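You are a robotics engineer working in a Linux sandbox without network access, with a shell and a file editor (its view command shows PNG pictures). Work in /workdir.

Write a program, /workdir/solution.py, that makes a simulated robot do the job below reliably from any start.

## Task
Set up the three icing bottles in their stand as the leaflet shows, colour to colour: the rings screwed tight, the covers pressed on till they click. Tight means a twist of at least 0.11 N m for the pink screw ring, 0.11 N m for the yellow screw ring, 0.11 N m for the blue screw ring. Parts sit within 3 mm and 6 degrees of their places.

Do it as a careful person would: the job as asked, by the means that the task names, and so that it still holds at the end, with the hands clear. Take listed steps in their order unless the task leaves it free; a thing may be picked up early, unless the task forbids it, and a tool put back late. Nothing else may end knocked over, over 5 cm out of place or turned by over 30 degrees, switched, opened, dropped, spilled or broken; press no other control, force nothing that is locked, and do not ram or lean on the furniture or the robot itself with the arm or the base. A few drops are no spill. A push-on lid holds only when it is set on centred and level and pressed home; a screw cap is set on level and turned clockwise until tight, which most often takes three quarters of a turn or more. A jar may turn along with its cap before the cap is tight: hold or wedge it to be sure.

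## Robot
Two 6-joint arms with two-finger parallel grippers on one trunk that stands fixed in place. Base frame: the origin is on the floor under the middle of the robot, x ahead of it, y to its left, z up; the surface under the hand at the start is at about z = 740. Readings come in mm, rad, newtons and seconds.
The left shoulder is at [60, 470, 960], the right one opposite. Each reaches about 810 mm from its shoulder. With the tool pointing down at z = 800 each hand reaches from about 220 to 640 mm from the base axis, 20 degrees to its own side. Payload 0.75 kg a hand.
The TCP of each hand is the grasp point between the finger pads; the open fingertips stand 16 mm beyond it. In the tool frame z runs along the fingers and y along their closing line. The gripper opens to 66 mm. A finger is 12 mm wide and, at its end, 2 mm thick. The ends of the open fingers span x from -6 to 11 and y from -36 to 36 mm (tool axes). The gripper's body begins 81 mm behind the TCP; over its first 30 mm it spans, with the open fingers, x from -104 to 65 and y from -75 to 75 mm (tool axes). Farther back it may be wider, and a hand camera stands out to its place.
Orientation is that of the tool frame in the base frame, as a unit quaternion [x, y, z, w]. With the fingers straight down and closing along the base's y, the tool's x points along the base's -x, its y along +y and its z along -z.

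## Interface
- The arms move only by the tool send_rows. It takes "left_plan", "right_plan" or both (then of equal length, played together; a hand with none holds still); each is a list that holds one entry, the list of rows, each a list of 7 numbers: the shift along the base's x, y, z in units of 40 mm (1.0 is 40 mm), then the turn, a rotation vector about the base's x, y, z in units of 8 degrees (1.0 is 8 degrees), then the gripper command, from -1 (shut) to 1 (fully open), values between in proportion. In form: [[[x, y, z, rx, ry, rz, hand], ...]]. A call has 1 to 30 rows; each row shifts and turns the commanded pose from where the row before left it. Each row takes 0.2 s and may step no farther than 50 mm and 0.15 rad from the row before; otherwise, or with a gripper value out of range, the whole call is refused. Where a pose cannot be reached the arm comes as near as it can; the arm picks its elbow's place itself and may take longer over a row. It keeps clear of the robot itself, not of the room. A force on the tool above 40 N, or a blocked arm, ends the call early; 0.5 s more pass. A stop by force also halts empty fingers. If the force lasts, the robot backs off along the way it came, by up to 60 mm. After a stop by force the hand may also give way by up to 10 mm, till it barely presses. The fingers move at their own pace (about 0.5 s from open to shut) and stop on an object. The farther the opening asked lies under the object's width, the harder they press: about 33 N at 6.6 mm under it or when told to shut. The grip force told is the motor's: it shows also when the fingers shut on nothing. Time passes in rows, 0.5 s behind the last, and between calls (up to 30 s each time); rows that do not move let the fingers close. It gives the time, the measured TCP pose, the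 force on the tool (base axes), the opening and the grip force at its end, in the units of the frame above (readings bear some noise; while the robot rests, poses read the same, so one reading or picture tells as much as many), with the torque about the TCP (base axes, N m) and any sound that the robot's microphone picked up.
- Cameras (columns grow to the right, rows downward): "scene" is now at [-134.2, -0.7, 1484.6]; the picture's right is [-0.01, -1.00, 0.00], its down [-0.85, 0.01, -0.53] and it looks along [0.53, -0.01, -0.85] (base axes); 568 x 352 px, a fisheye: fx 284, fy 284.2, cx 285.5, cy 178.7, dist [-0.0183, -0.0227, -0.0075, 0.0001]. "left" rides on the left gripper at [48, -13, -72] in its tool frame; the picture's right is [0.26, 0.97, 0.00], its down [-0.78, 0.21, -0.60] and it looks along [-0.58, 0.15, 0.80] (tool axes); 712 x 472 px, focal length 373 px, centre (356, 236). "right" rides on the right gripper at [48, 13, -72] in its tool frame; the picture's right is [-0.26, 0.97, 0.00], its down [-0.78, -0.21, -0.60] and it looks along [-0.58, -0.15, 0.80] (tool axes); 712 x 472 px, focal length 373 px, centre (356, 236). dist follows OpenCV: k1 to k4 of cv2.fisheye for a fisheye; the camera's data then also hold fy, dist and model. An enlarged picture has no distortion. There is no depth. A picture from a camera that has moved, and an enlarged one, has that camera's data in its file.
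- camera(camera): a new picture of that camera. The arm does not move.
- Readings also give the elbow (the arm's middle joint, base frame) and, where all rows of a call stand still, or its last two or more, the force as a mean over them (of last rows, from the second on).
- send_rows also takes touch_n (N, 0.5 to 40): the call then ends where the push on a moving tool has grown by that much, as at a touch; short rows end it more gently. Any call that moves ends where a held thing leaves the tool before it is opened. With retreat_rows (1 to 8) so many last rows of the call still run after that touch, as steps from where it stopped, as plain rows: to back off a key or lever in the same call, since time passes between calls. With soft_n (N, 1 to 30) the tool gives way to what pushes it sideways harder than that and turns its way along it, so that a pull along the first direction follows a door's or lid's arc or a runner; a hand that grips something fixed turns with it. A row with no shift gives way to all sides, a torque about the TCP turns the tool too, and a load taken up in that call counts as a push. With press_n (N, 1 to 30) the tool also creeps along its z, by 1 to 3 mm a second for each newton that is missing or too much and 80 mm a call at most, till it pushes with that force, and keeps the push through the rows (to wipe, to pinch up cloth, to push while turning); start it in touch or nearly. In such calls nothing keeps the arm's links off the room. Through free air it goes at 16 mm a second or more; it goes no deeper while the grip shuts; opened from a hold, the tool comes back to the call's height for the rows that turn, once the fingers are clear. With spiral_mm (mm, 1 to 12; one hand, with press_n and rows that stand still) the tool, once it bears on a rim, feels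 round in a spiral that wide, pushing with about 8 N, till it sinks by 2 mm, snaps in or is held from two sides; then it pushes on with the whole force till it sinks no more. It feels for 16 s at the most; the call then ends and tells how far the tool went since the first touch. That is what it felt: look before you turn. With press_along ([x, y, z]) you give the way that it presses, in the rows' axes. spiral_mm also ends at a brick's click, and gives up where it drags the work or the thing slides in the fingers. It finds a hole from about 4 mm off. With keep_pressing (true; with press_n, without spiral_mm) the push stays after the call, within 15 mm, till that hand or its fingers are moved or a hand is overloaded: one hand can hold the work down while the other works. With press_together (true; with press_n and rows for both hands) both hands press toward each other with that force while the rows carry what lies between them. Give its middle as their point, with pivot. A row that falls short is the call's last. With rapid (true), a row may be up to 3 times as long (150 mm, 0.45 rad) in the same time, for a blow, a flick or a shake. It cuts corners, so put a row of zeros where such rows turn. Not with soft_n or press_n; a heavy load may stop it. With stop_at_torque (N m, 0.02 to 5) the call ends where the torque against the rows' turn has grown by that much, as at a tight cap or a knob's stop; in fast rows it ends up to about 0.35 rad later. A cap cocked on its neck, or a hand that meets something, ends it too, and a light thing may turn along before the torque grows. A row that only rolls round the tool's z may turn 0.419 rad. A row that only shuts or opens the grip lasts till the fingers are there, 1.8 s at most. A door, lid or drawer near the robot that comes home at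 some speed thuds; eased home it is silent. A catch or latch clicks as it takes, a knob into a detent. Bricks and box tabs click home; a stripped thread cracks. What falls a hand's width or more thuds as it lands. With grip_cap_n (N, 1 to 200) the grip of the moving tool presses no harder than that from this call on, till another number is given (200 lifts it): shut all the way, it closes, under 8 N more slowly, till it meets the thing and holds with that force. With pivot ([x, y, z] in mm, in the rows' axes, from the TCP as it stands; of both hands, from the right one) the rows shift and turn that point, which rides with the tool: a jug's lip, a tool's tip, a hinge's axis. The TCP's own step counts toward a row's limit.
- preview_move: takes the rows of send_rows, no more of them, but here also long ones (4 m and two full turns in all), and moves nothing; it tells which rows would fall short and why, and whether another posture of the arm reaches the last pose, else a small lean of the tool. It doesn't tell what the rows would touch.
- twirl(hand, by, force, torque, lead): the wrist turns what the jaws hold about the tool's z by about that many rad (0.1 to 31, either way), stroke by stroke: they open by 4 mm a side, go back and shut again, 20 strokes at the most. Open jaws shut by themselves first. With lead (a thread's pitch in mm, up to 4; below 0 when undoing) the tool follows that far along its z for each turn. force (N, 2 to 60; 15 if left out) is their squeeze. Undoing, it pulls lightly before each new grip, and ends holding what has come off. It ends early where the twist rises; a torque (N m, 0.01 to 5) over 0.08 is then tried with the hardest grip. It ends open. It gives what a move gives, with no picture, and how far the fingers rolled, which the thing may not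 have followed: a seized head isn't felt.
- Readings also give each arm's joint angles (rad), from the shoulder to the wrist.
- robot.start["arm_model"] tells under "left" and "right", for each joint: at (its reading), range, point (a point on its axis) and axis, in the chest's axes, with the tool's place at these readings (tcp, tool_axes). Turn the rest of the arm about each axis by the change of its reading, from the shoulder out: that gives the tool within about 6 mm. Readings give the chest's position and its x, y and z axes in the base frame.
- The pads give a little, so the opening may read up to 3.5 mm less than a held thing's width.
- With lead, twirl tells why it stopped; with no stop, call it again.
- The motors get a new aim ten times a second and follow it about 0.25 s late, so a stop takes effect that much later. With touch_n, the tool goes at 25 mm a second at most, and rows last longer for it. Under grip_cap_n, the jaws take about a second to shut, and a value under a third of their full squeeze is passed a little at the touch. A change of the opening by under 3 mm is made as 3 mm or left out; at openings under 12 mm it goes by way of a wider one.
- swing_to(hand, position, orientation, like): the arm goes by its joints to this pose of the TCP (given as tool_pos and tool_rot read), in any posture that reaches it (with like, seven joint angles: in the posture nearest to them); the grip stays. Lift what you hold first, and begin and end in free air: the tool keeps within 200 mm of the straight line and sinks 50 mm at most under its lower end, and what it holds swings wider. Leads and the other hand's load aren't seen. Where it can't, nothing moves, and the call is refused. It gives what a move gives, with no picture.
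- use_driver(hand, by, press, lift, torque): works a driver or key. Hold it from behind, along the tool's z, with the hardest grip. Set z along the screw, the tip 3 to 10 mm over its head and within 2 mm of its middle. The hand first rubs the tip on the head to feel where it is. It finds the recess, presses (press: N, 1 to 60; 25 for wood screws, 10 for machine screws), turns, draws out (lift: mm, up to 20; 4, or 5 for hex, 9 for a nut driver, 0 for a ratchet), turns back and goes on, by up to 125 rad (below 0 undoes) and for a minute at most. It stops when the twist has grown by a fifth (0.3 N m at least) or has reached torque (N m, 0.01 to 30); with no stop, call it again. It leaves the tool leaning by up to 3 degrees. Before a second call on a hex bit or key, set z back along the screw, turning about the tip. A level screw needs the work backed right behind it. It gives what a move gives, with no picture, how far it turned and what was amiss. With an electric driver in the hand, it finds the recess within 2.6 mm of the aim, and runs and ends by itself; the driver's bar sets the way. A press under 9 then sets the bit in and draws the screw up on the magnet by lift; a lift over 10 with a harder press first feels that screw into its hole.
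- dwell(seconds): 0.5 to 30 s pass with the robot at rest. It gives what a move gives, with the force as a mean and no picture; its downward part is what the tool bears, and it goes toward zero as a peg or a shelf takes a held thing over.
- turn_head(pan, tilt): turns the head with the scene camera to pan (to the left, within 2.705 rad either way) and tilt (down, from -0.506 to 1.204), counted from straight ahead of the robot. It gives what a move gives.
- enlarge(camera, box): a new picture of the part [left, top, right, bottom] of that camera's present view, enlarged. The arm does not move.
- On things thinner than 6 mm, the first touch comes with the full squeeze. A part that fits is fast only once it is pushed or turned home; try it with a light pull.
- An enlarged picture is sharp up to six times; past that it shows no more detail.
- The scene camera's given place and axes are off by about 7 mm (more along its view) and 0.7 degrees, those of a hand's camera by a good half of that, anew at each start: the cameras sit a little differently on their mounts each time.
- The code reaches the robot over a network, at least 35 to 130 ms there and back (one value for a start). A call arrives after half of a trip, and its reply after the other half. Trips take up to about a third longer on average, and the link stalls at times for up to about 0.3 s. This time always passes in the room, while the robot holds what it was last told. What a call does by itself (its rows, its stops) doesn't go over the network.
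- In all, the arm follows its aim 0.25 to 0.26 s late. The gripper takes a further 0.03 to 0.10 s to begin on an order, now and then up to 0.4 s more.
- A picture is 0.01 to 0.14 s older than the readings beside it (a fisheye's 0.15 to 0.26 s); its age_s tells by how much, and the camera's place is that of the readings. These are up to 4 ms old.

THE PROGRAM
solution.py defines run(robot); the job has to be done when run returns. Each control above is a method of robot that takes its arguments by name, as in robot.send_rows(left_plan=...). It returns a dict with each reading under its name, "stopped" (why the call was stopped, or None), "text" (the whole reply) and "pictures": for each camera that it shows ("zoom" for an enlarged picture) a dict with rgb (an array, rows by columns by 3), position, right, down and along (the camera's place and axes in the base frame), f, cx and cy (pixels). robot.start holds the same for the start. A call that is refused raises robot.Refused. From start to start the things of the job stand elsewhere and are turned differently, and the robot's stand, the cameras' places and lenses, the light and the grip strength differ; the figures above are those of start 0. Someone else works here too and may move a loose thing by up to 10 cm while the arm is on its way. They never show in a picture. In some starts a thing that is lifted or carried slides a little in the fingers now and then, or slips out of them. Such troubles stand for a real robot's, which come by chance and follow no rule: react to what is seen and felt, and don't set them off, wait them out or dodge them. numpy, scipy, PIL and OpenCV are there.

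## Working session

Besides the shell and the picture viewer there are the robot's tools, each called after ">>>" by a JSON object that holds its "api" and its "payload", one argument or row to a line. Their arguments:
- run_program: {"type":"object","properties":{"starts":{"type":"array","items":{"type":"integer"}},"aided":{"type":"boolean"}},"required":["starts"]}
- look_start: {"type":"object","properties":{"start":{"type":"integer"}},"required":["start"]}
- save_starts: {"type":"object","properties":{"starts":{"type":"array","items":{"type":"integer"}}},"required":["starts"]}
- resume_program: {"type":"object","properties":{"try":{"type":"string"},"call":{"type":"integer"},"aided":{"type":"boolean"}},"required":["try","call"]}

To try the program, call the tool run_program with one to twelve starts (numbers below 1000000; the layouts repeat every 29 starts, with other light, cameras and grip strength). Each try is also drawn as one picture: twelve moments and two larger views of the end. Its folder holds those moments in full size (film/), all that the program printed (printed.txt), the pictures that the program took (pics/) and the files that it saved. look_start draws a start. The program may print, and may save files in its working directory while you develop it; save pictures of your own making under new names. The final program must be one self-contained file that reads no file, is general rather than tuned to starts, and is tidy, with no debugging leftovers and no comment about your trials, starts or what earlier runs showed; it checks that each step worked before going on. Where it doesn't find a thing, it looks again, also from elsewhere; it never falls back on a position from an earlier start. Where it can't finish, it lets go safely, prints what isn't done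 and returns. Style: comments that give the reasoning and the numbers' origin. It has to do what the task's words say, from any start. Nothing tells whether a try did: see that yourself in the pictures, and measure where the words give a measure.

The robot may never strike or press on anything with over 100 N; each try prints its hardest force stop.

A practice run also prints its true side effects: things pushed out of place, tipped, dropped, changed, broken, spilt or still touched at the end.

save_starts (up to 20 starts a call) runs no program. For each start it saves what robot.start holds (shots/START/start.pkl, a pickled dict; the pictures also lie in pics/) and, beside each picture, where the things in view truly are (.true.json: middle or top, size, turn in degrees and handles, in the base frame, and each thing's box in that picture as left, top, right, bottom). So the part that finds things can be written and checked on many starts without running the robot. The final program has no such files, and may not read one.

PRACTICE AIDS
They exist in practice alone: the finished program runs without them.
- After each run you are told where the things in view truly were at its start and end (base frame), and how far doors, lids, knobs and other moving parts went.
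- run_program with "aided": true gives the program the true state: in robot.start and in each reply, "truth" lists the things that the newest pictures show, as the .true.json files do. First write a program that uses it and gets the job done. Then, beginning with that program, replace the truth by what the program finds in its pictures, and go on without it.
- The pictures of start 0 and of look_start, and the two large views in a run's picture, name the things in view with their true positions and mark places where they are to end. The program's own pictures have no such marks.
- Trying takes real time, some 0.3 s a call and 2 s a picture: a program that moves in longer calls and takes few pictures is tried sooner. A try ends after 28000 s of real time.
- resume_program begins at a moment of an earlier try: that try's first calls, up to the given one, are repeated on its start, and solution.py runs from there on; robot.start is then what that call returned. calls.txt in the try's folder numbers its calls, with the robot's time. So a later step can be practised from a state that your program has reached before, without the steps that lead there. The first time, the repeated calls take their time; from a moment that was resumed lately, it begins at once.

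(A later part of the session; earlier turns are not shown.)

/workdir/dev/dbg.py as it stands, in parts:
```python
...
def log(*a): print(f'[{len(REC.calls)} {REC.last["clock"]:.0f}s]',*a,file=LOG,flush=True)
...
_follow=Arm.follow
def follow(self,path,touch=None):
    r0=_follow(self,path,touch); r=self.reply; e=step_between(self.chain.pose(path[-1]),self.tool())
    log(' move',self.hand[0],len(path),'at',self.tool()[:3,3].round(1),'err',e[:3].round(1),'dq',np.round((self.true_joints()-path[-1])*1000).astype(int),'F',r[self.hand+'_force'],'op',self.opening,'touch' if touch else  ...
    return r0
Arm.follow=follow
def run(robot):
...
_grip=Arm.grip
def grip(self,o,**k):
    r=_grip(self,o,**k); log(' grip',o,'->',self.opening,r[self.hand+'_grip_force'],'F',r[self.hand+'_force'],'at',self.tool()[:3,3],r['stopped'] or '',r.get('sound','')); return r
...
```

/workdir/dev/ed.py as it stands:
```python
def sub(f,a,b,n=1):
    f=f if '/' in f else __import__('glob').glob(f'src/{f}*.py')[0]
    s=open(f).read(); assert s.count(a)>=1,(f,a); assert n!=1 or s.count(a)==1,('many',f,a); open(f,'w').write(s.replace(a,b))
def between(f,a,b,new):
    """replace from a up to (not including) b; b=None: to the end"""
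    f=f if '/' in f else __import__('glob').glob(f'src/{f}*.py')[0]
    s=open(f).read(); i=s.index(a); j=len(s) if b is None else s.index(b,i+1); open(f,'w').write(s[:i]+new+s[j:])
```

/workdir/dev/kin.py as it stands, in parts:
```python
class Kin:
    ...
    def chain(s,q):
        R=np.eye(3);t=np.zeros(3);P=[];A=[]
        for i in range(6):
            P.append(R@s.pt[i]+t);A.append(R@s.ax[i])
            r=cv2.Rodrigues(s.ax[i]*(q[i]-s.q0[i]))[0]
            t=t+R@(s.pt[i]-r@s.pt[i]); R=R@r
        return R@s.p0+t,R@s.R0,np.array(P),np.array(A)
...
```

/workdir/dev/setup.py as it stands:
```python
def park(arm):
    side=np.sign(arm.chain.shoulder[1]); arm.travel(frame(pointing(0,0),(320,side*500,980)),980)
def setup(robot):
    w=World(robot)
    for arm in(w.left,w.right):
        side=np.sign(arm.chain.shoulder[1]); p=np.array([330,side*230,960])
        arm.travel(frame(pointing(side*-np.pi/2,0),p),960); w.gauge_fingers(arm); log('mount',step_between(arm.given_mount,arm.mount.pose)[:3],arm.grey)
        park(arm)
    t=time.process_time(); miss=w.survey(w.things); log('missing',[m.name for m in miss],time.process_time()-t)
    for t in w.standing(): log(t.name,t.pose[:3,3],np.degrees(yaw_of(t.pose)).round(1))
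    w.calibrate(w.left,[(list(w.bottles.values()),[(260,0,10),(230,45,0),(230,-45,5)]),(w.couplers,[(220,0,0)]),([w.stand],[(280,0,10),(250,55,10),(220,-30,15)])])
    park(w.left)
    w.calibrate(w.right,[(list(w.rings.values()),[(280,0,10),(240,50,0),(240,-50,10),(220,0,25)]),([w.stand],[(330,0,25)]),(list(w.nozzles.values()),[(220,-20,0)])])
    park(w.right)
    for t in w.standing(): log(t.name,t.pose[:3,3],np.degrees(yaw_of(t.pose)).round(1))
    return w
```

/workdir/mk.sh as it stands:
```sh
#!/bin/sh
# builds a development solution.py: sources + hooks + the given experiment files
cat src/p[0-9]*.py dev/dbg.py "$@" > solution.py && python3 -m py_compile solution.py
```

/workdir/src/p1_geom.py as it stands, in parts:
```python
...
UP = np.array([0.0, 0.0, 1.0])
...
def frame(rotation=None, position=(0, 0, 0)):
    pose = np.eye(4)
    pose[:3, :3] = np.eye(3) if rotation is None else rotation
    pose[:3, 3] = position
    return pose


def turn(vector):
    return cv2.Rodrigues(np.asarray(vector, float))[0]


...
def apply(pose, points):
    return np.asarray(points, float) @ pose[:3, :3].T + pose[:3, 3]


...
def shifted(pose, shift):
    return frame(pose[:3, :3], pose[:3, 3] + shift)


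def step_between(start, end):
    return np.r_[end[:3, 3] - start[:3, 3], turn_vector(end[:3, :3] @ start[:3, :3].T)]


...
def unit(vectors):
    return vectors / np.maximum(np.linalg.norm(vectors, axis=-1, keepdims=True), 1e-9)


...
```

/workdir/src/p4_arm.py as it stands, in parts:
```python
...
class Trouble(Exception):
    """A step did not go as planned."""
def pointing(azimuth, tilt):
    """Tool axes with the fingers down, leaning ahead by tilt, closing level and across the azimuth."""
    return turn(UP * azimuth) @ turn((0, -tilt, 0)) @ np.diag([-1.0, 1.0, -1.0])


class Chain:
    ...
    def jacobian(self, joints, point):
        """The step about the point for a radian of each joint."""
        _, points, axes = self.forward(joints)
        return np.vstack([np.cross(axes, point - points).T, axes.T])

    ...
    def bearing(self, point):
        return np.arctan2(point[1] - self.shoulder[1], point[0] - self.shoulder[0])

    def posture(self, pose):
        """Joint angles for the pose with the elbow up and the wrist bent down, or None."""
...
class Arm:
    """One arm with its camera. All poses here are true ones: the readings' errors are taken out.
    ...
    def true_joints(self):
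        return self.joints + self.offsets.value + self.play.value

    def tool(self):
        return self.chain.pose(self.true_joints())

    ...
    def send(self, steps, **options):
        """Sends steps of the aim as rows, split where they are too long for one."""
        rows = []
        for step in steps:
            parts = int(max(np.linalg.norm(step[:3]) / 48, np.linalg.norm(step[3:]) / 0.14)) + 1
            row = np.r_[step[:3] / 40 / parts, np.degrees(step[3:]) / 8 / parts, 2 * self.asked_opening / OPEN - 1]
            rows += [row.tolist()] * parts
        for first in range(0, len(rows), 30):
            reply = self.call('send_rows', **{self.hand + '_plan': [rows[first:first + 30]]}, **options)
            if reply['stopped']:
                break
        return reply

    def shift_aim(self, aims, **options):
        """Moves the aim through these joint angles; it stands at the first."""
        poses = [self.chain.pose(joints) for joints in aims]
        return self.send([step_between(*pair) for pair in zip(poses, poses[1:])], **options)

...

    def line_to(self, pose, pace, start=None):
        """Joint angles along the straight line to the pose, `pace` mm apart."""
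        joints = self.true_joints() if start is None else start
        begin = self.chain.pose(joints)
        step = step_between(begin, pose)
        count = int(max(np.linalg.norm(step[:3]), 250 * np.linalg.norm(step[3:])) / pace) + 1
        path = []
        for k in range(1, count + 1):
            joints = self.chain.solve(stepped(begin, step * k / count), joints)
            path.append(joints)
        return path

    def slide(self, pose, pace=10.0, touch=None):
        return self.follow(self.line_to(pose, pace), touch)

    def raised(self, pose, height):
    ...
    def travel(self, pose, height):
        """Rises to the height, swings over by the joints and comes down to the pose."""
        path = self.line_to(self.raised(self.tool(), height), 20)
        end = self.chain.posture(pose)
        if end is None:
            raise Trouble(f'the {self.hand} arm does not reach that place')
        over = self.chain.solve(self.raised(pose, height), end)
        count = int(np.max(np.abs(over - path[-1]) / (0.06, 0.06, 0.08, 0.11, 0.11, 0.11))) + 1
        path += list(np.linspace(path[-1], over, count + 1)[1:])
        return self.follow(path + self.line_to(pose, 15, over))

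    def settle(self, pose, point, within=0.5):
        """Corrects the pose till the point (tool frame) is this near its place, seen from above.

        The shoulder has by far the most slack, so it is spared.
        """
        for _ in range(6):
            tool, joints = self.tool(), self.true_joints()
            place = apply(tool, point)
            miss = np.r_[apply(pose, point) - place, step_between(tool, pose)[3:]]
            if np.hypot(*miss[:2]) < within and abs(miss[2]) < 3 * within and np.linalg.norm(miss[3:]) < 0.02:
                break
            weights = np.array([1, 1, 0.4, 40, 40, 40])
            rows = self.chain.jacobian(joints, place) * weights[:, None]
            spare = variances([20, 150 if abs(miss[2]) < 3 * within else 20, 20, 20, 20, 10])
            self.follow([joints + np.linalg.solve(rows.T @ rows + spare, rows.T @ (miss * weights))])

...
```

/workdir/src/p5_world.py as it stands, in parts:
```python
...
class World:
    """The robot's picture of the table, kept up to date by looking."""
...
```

```bash
cd /workdir && cat runs/016_start0/log.txt | sed 's/  */ /g; s/^\[[^]]*\]//' | cut -c1-360
```

```text
 move l 15 at [498.3 302. 907.6] err [ -1.7 2. -12.4] dq [ 0 22 8 -6 -5 -3] F [0.5, -0.2, 0.4] op 66.0 
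 move l 4 at [495.7 301.6 896. ] err [-2.6 -0.4 -1.6] dq [ 3 -3 11 -1 -4 2] F [-3.0, 0.9, 0.3] op 66.0 
 R [0 0 0 0 0 0] [ 0.5 5.2 -0.4 0.9 0.3 0. ] [ 0.37 -0.47 0.02] 91.7
 R [0 0 0 0 0 0] [0.4 5.5 0.1 0.9 0.4 0. ] [-0.17 -0.46 0.01] 92.6
 at [495.19 301.41 893.38] F [0.2, 0.3, 1.6] M [0.03, 0.0, 0.02] op 66.0 
 R [0 0 0 0 2 0] [ 0.2 5.7 1.4 0.8 -0.4 -0. ] [ 0.23 -0.55 0.02] 93.4
 R [0 0 0 0 4 0] [ 0.2 6.1 1.6 0.9 -0.2 -0. ] [ 0.25 -0.61 0.01] 94.3
 R [0 0 0 0 6 0] [-0.1 6. 2.7 0.6 5.6 -0.1] [-0.08 0.2 -0.15] 95.1
 R [0 0 0 0 8 0] [-0.2 6.5 2.7 0.6 6. -0.1] [-0.52 -0.11 -0.1 ] 96.0
 R [ 0 0 0 0 10 0] [-0.2 6.5 2.9 0.7 6. -0.1] [ 0.25 -0.16 -0.06] 96.8
 R [ 0 0 0 0 12 0] [ 0.2 6.7 4.3 0.9 6.3 -0. ] [-0.18 -0.73 0.04] 97.6
 R [ 0 0 0 0 14 0] [-0.1 6.6 5.4 0.7 14.5 -0.1] [-0.12 0.29 -0.13] 98.5
 R [ 0 0 0 0 16 0] [-0.2 7.2 4.4 1.1 16.9 -0.1] [-0.13 0.26 -0.15] 99.3
 R [ 0 0 0 0 18 0] [-0.2 7.4 4.4 1.1 16.9 -0.1] [-0.07 0.41 -0.12] 100.2
 R [ 0 0 0 0 16 0] [-0.2 7.4 4.4 1.1 16.9 -0.1] [ 0.22 0.12 -0.11] 101.0
 R [ 0 0 0 0 14 0] [-0.3 7.4 4.4 1.1 17.2 -0.2] [-0.16 0.07 -0.11] 101.9
 R [ 0 0 0 0 12 0] [-0.2 9.4 3.5 1.2 18.1 -0.2] [ 0.17 0.24 -0.04] 102.7
 R [ 0 0 0 0 10 0] [-0.4 9.1 3.8 1. 14.7 -0.2] [-0.02 -0.11 0.13] 103.5
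 R [0 0 0 0 8 0] [-0.4 9.3 3.6 1. 14.5 -0.2] [ 0.02 -0.26 0.16] 104.4
 R [0 0 0 0 6 0] [-0.4 9.3 3.6 1. 14.5 -0.2] [-0.23 -0.17 0.16] 105.3
 R [0 0 0 0 4 0] [-0.3 10.5 3.5 1.3 2.5 -0.2] [-0.03 -0.81 0.14] 106.1
 R [0 0 0 0 2 0] [-0.3 10.1 5.1 1.3 0.5 -0.2] [-0.12 -0.17 0.07] 107.0
 R [0 0 0 0 0 0] [-0.3 10.3 5.1 1.3 0.4 -0.2] [ 0.07 -0.12 0.04] 107.8
 R [ 0 0 0 0 12 0] [-0.4 10.4 5.4 0.2 0.9 -0.1] [-0.09 -0.45 -0.13] 108.7
 R [0 0 0 0 0 0] [-0.5 10.4 5.2 -0.2 0.5 1.5] [ 0.25 -0.19 0.13] 109.5
 R [1 0 0 0 0 0] [-0.5 10.6 5.2 -0.2 0.4 1.5] [-0.17 -0.17 0.15] 110.4
 R [2 0 0 0 0 0] [-0.4 10.7 5.5 -0.2 -1.2 1.5] [-0.26 -0.53 0.15] 111.2
 R [3 0 0 0 0 0] [-0.4 10.7 5.7 -0.1 -1.2 1.5] [ 0.17 -0.36 0.08] 112.1
 R [4 0 0 0 0 0] [ 0.8 10.7 5.7 -0.2 -1.2 1.3] [-0.29 0.19 0.06] 112.9
 R [5 0 0 0 0 0] [ 0.9 10.9 5.6 -0.1 -1.3 1.4] [ 0.21 -0.27 0.01] 113.8
 R [6 0 0 0 0 0] [ 2.8 11. 6. 0.1 -1.1 1.7] [-0.36 -0.1 0.06] 114.6
 R [7 0 0 0 0 0] [ 4.1 11.5 5.6 0.7 -1.6 -0.1] [-0.27 -0.26 0.06] 115.7
 R [8 0 0 0 0 0] [ 4.1 11.6 5.8 0.8 -1.5 -0.1] [-0.13 -0.19 0.07] 116.5
 R [9 0 0 0 0 0] [ 5.6 10.9 7. 0.6 -1.9 -0.2] [ 0.2 -0.21 0.11] 117.4
 R [8 0 0 0 0 0] [ 5.8 11. 7.3 0.6 -2.7 -0.2] [-0.21 -0.57 0.12] 118.2
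 R [7 0 0 0 0 0] [ 5.8 11.9 6.8 0.6 -2.5 -0.2] [ 0.14 -0.72 0.11] 119.1
 R [6 0 0 0 0 0] [ 5.8 12. 7. 0.6 -2.5 -0.2] [ 0.26 -0.49 0.17] 120.0
 R [5 0 0 0 0 0] [ 5.3 12. 7.2 0.5 -2.4 -3.1] [ 0.36 -0.08 0.04] 120.9
 R [4 0 0 0 0 0] [ 6. 12.6 7.2 0.8 -2.7 -2.9] [-0.25 -0.27 0.03] 121.7
 R [3 0 0 0 0 0] [ 5. 12.5 7.3 1. -2.7 -3.2] [ 0.04 -0.18 0.06] 122.5
 R [2 0 0 0 0 0] [ 3.7 12.4 7.3 1. -2.4 -2.2] [ 0.7 -0.23 0.01] 123.4
 R [1 0 0 0 0 0] [ 2.3 12.4 7.3 1.3 -2.4 -2.1] [ 0.38 -0.05 0.03] 124.2
 R [0 0 0 0 0 0] [ 0.9 12.7 7. 1.3 -2.7 -2.4] [-0.01 0.12 0.07] 125.1
 R [-1 0 0 0 0 0] [ 0. 12.7 7. 1.2 -2.7 -2.6] [0.15 0.04 0.02] 125.9
 R [-2 0 0 0 0 0] [-0.9 12.5 7.5 1.1 -2.3 -2.4] [ 0.47 -0.1 0.03] 126.8
 R [-2 4 0 0 0 0] [-1.3 12.7 6.7 -0.2 1.8 -2.3] [-0.22 0.74 -0.12] 127.8
 R [-2 8 0 0 0 0] [-1.2 14. 5.6 -0.4 2.6 -2.3] [-0.14 0.22 0.06] 128.6
 R [-2 12 0 0 0 0] [-1.4 15.9 5.6 -0.5 0.6 -2.3] [ 0.27 -0.16 0.16] 129.5
 R [-2 16 0 0 0 0] [-1. 20.8 5.6 -2.2 -1.4 -2.2] [-0.2 -0.06 0.03] 130.3
 R [-2 20 0 0 0 0] [-0.9 22.8 5.5 -2.1 -2.3 -2.2] [-0.07 -0.36 0.15] 131.2
```

```bash
cd /workdir && python3 - <<'E'
exec(open('dev/ed.py').read())
between('p4','    def shift_aim(','    def line_to','''    def follow(self, path):
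        """Goes through a list of true joint angles, one row each."""
        start, errors = self.joints, self.offsets.value + self.play.value
        here, slack, ways, aims = start, self.slack, np.zeros(6), []
        for joints in path:
            moves = np.abs(joints - errors - here) > self.LEAST
            ways = np.where(moves, np.sign(joints - errors - here), ways)
            slack = np.where(moves, ways * self.SLACK, slack)
            if not aims:    # a jerk would throw the joints anywhere in their slack, so it is taken up gently
                aims = [here + self.slack + (slack - self.slack) * share for share in (0, 0.5, 0.9)]
            here = np.where(moves, joints - errors, here)
            aims.append(here + slack)
        aims[-1:] = [aims[-2] + (aims[-1] - aims[-2]) * share for share in (0.5, 0.85, 1)]
        poses = [self.chain.pose(joints) for joints in aims]
        if self.send([step_between(*pair) for pair in zip(poses, poses[1:])])['stopped']:
            raise Trouble(f'the {self.hand} arm has run into something')
        # A joint that has moved stands about at the edge of its slack; one that
        # has not has taken up the whole change of its aim.
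        left = slack + here - self.joints
        moved = np.clip((self.joints - start) * ways / 0.02, 0, 1)
        self.slack = left + moved * (ways * self.SLACK - left)

''')
sub('p4','''            if reply['stopped']:
                break
''','''            if reply['stopped']:
                self.slack = self.HANGING
                break
''')
sub('p4','''    def slide(self, pose, pace=10.0, touch=None):
        return self.follow(self.line_to(pose, pace), touch)
''','''    def slide(self, pose, pace=10.0):
        self.follow(self.line_to(pose, pace))
''')
sub('p4',"        return self.follow(path + self.line_to(pose, 15, over))","        self.follow(path + self.line_to(pose, 15, over))")
between('p4','    def settle(','    def grip(','''    def home_in(self, point, target):
        """Lowers the point (tool frame) to the target in short steps, steering as it goes.

        While the arm keeps sinking, its joints stay at the edges of their slack and follow small
        changes to within half a millimetre. Only the base joint may have to turn back.
        """
        for _ in range(16):
            place = apply(self.tool(), point)
            miss = target - place
            if miss[2] > -1:
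                break
            across = self.chain.jacobian(self.true_joints(), place)[:3, 0]
            swing = miss @ across / (across @ across)
            step = 0.6 * (miss - swing * across) * (1, 1, 0) + UP * max(miss[2], min(miss[2] / 4, -2.5))
            if swing * self.slack[0] > 0:
                step += 0.8 * swing * across
            elif abs(swing) * np.linalg.norm(across) > 0.45:
                take_up = np.sign(swing) * self.SLACK[0] - self.slack[0]
                step += (0.8 * take_up + 0.5 * swing) * across
                self.slack = self.slack + take_up * (np.arange(6) == 0)
            if self.send([np.r_[step / 3, 0, 0, 0]] * 3)['stopped']:
                raise Trouble(f'the {self.hand} arm has run into something')

    def feel_down(self, depth, force):
        """Sinks straight down by up to `depth` mm, and tells whether a touch of this force ended it."""
        count = min(int(depth) + 1, 30)
        return bool(self.send([np.r_[-UP * depth / count, 0, 0, 0]] * count, touch_n=force)['stopped'])

''')
f='dev/dbg.py'
between(f,'def follow(','Arm.follow=','''def follow(self,path):
    _follow(self,path); r=self.reply; e=step_between(self.chain.pose(path[-1]),self.tool())
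    log(' move',self.hand[0],len(path),'at',self.tool()[:3,3].round(1),'err',e[:3].round(1),'dq',np.round((self.true_joints()-path[-1])*1000).astype(int),'F',r[self.hand+'_force'],'op',self.opening,r.get('sound',''))
_home=Arm.home_in
def home_in(self,point,target):
    n=len(REC.calls); e0=apply(self.tool(),point)-target; _home(self,point,target); log(' home',e0.round(1),'->',(apply(self.tool(),point)-target).round(1),len(REC.calls)-n,'calls')
Arm.home_in=home_in
_feel=Arm.feel_down
def feel_down(self,depth,force):
    p=self.tool()[:3,3]; r=_feel(self,depth,force); log(' feel',round(depth,1),force,r,'moved',(self.tool()[:3,3]-p).round(1),'F',self.reply[self.hand+'_force'],self.reply.get('sound','')); return r
Arm.feel_down=feel_down
''')
E
cat > dev/e9.py <<'E'
def main(robot):
    w=World(robot); rng=np.random.default_rng(1); out=[]
    for arm,side in ((w.left,1),(w.right,-1)):
      for i in range(8):
        p=np.array([rng.uniform(440,560),rng.uniform(150,400),920]) if side>0 else np.array([rng.uniform(320,360),rng.uniform(-140,20),900])
        pose=frame(pointing(arm.chain.bearing(p)+rng.uniform(-.4,.4),rng.uniform(0,.2)),p)
        if arm.chain.posture(pose) is None: continue
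        pt=np.array([3,0,35.]); tg=apply(pose,pt)-UP*9
        arm.travel(shifted(pose,UP*20+unit(pose[:3,0]*(1,1,0))*28),940); arm.slide(shifted(pose,UP*20)); arm.slide(shifted(pose,UP*9),3); e0=apply(arm.tool(),pt)-tg
        n=len(REC.calls); arm.home_in(pt,tg); n=len(REC.calls)-n
        R=turn(-UP*arm.chain.bearing(p)); e=R@(apply(arm.tool(),pt)-tg)
        s=arm.feel_down(3,4); e2=R@(apply(arm.tool(),pt)-tg);  s2=arm.feel_down(20,4); e3=R@(apply(arm.tool(),pt)-tg)
        out.append(np.r_[R@e0[:3],n,e,s,e2,s2,e3]); log('RESULT',out[-1].round(1))
      park(arm)
    out=np.array(out); log(np.sqrt((out**2).mean(0)),'\n',np.abs(out).max(0))
E
./mk.sh dev/setup.py dev/e9.py
```

```text
(no output)
```

>>> {"api": "run_program", "payload": {
  "starts": [2,3],
  "aided": true
}}

```text
start 2: the program ran to its end; ended at 381 s after 208 calls; force stops 0; side effects: none; picture: runs/017_start2/film.png
truly, at the start (base frame, mm): bottle stand middle [511.0, 111.0, 760.0], turned -95.0 degrees; pink icing bottle middle [640.0, 413.0, 795.0], turned -93.0 degrees; silver nozzle middle [473.0, -243.0, 771.0], turned -90.0 degrees; yellow icing bottle middle [637.0, 343.0, 795.0], turned -93.0 degrees; gold nozzle middle [473.0, -103.0, 771.0], turned -90.0 degrees; blue icing bottle middle [644.0, 483.0, 795.0], turned -93.0 degrees; black nozzle middle [473.0, -173.0, 771.0], turned -90.0 degrees; pink screw ring middle [548.0, -103.0, 767.0], turned 90.0 degrees; pink nozzle cover middle [623.0, -173.0, 772.0], turned 90.0 degrees; yellow screw ring middle [548.0, -173.0, 767.0], turned 90.0 degrees; yellow nozzle cover middle [623.0, -243.0, 772.0], turned 90.0 degrees; blue screw ring middle [548.0, -243.0, 767.0], turned 90.0 degrees;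 blue nozzle cover middle [623.0, -103.0, 772.0], turned 90.0 degrees; nozzle board middle [548.0, -173.0, 747.0], turned -90.0 degrees
truly, at the end (base frame, mm): bottle stand middle [511.0, 111.0, 760.0], turned -95.0 degrees; pink icing bottle middle [640.0, 413.0, 795.0], turned -93.0 degrees; silver nozzle middle [473.0, -243.0, 771.0], turned -90.0 degrees; yellow icing bottle middle [637.0, 343.0, 795.0], turned -93.0 degrees; gold nozzle middle [473.0, -103.0, 771.0], turned -90.0 degrees; blue icing bottle middle [644.0, 483.0, 795.0], turned -93.0 degrees; black nozzle middle [473.0, -173.0, 771.0], turned -90.0 degrees; pink screw ring middle [548.0, -103.0, 767.0], turned 90.0 degrees; pink nozzle cover middle [623.0, -173.0, 772.0], turned 90.0 degrees; yellow screw ring middle [548.0, -173.0, 767.0], turned 90.0 degrees; yellow nozzle cover middle [623.0, -243.0, 772.0], turned 90.0 degrees; blue screw ring middle [548.0, -243.0, 767.0], turned 90.0 degrees; blue nozzle cover middle [623.0, -103.0, 772.0], turned 90.0 degrees; red tea towel middle [567.0, 646.0, 763.0], its own corners [[450.0, 716.0, 775.0], [475.0, 564.0, 793.0], [669.0, 574.0, 779.0], [686.0, 711.0, 756.0]], 21% lying open; blue washing tub middle [568.0, 642.0, 772.0], turned -90.0 degrees; bottle board middle [585.0, 415.0, 747.0], turned -93.0 degrees

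start 3: the program ran to its end; ended at 384 s after 199 calls; force stops 0; side effects: none; picture: runs/017_start3/film.png
truly, at the start (base frame, mm): bottle stand middle [520.0, 110.0, 760.0], turned -66.0 degrees; pink icing bottle middle [610.0, 408.0, 795.0], turned -97.0 degrees; silver nozzle middle [473.0, -243.0, 771.0], turned -90.0 degrees; yellow icing bottle middle [601.0, 339.0, 795.0], turned -97.0 degrees; gold nozzle middle [473.0, -103.0, 771.0], turned -90.0 degrees; blue icing bottle middle [619.0, 478.0, 795.0], turned -97.0 degrees; black nozzle middle [473.0, -173.0, 771.0], turned -90.0 degrees; pink screw ring middle [548.0, -103.0, 767.0], turned 90.0 degrees; pink nozzle cover middle [623.0, -173.0, 772.0], turned 90.0 degrees; yellow screw ring middle [548.0, -173.0, 767.0], turned 90.0 degrees; yellow nozzle cover middle [623.0, -243.0, 772.0], turned 90.0 degrees; blue screw ring middle [548.0, -243.0, 767.0], turned 90.0 degrees; blue nozzle cover middle [623.0, -103.0, 772.0], turned 90.0 degrees; nozzle board middle [548.0, -173.0, 747.0], turned -90.0 degrees
truly, at the end (base frame, mm): bottle stand middle [520.0, 110.0, 760.0], turned -66.0 degrees; pink icing bottle middle [610.0, 408.0, 795.0], turned -97.0 degrees; yellow icing bottle middle [601.0, 339.0, 795.0], turned -97.0 degrees; blue icing bottle middle [619.0, 478.0, 795.0], turned -97.0 degrees; black nozzle middle [473.0, -173.0, 771.0], turned -90.0 degrees; pink screw ring middle [548.0, -103.0, 767.0], turned 90.0 degrees; pink nozzle cover middle [623.0, -173.0, 772.0], turned 90.0 degrees; yellow screw ring middle [548.0, -173.0, 767.0], turned 90.0 degrees; yellow nozzle cover middle [623.0, -243.0, 772.0], turned 90.0 degrees; blue screw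 ring middle [548.0, -243.0, 767.0], turned 90.0 degrees; blue nozzle cover middle [623.0, -103.0, 772.0], turned 90.0 degrees; bottle board middle [555.0, 415.0, 747.0], turned -97.0 degrees; red tea towel middle [567.0, 646.0, 763.0], its own corners [[450.0, 716.0, 775.0], [475.0, 564.0, 793.0], [669.0, 574.0, 779.0], [686.0, 711.0, 756.0]], 21% lying open; blue washing tub middle [568.0, 642.0, 772.0], turned -90.0 degrees; teal t-shirt middle [629.0, -505.0, 775.0], its own corners (two of the hem, then the upper outer ends) [[710.0, -509.0, 742.0], [634.0, -528.0, 741.0], [613.0, -406.0, 741.0], [690.0, -578.0, 743.0]], the middle of its top edge [537.0, -452.0, 742.0], 17% lying open
```

```bash
cd /workdir; for s in 2 3; do grep -h RESULT runs/017_start$s/log.txt | sed 's/  */ /g; s/^\[[^]]*\]//' ; tail -2 runs/017_start$s/log.txt; done
```

```text
 RESULT [ 1. 0. 18.4 7. 0.2 -0.5 -0.9 0. -0.1 -0.4 -3.8 0. -0.6 -1.2 -24.5]
 RESULT [ 0.7 0.1 19.3 7. -0.2 0.7 -0.8 0. 0.4 -0.8 -3.8 0. -0.5 -0.5 -24.5]
 RESULT [ 1. -0.8 19.4 7. 0.1 0.5 -1. 0. -0. 0.5 -3. 0. -0.3 0.3 -25.3]
 RESULT [ 1.9 0.2 19.4 7. 0.2 0.1 0. 0. -0.8 0.1 -3.4 0. -0.3 -1.1 -23.8]
 RESULT [ 2.2 0.6 18.3 7. 0.5 -0.3 -0.5 0. 0.6 -0.3 -3.4 0. 0.5 -0.6 -25.2]
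 RESULT [ 0.8 0.1 19.4 7. 0.2 -1. 0.1 0. -1.2 -1. -3.3 0. -0.6 -0.8 -24.2]
 RESULT [ 0.6 0.7 19.2 7. 0. -0.9 -0.6 0. -0.5 -1.1 -4.5 0. 0.9 -1.3 -24. ]
 RESULT [ 2.4 -1.3 23.8 11. 0.3 0.5 0.9 0. 0.1 0.6 -2.1 0. -0.1 0.8 -22.8]
 RESULT [ -0.7 0.2 18.3 6. -0.7 -0.5 -0.3 0. -1.2 -0.6 -2.1 0. -0.9 -0.8 -20.5]
 RESULT [ -0.3 0.1 17.3 7. -0.8 0. -1.1 0. -1.2 0.2 -3.1 0. -0.7 0.5 -24.3]
 RESULT [ 1.6 -1.5 19.1 9. -0.8 0. -0.5 0. -0.8 0.3 -2.7 0. 0.9 0.9 -13.7]
 RESULT [ 1.8 0.4 18.6 11. -0.3 0.4 0.7 0. -0.1 0.4 -0.8 0. 0.8 1.4 -15.6]
 RESULT [ 2.2 0.8 18.4 12. 0.4 0.6 0.9 0. 0.2 0.7 -1.1 0. 1.9 0.9 -13. ]
 RESULT [ 0.9 1.6 18.6 7. -0.5 -0.4 -0.9 0. -0. -0.6 -3.2 0. 0.4 -0.9 -25.1]
 RESULT [ -0.7 0.6 17.6 6. 0.1 0.3 -0.1 0. -0.2 1.1 -3.5 0. -0.5 1.2 -22.8]
 RESULT [ 0.6 0.3 19.1 6. -0.6 -0.2 0.5 0. -0.6 -0.2 -3.1 0. -1.2 -0.7 -23.6]
[208 381s] [ 1.38  0.77 19.06  7.97  0.44  0.51  0.69  0.    0.65  0.63  3.08  0.    0.8   0.92 22.42] 
 [ 2.39  1.65 23.85 12.    0.77  0.99  1.12  0.    1.23  1.09  4.48  0.    1.9   1.37 25.26]
 RESULT [ -0.1 -0.6 19.7 7. 0.1 -0.4 -0.5 0. 0.1 -0.6 -3.5 0. 0. -1.1 -23.7]
 RESULT [ 0.9 1.1 18.8 6. -1.4 0. -1. 0. 0.2 -0. -2.7 0. 0.9 -0.1 -22.9]
 RESULT [ -1.1 0.2 14.3 7. -0.1 -0.3 -0.2 0. -0.7 -0.2 -3.2 0. -0.5 -0.3 -22.9]
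 RESULT [ 1.1 0. 17.9 6. -0. 0.1 0.4 0. 0.6 0. -2. 0. 0.3 -0.1 -23.4]
 RESULT [ 0.4 0.7 19. 7. -0.4 1.1 -0.3 0. 0.5 1. -3. 0. -0.6 1.3 -23.9]
 RESULT [ 0.6 -0.9 19. 6. 0.1 0.2 -0.2 0. 0.2 0.2 -3.3 0. -0.6 0.6 -23.6]
 RESULT [ 0.3 -0.5 16.9 7. -0.7 -0.3 -0.8 0. 0. -0.4 -3.5 0. -0.3 -0.5 -24.1]
 RESULT [ 0.1 1.1 19.1 7. -0.9 -0.7 -1.1 0. 0.2 -0.8 -4.1 0. -0.9 -0.6 -24.5]
 RESULT [ 2.4 0.9 18.6 7. -0.7 0.4 -0.4 0. -0.6 0. -2.1 0. 0.2 -0.1 -22.9]
 RESULT [ 0.7 -0.4 18.6 6. 0.1 0.1 1. 0. 0.2 0.1 -1.3 0. -0.1 1. -22.7]
 RESULT [ 0.5 -0.1 18.6 6. -0.1 -1.2 -0. 0. 0. -1.4 -2.7 0. -0.6 -1.3 -23.9]
 RESULT [ 0.4 1.1 18.3 6. -0. 0.5 0.7 0. -0.2 -0. -2.1 0. -0.6 -0.4 -23.5]
 RESULT [ 0.4 0.2 19.6 6. -0.2 -0.2 0.1 0. 1.4 -0.4 -1.3 0. 1.6 -0.9 -21.6]
 RESULT [ 1.2 0.1 18.1 9. -0.9 0.1 -0.5 0. -1.4 0.3 -2.5 0. 0.4 0.6 -13.4]
 RESULT [ 0.6 -1.4 16.4 10. 0.7 -0.5 0.1 0. 0.9 -0.8 -1.5 0. 1.2 -1. -15.5]
 RESULT [ 1.4 -0.7 21.7 12. -0.2 0.6 0.6 0. -0.3 0.5 -3.7 0. 0.6 0.5 -23.8]
[199 384s] [ 0.94  0.74 18.48  7.38  0.58  0.52  0.59  0.    0.64  0.56  2.79  0.    0.71  0.76 22.47] 
 [ 2.38  1.37 21.66 12.    1.43  1.15  1.08  0.    1.42  1.38  4.11  0.    1.61  1.33 24.45]
```

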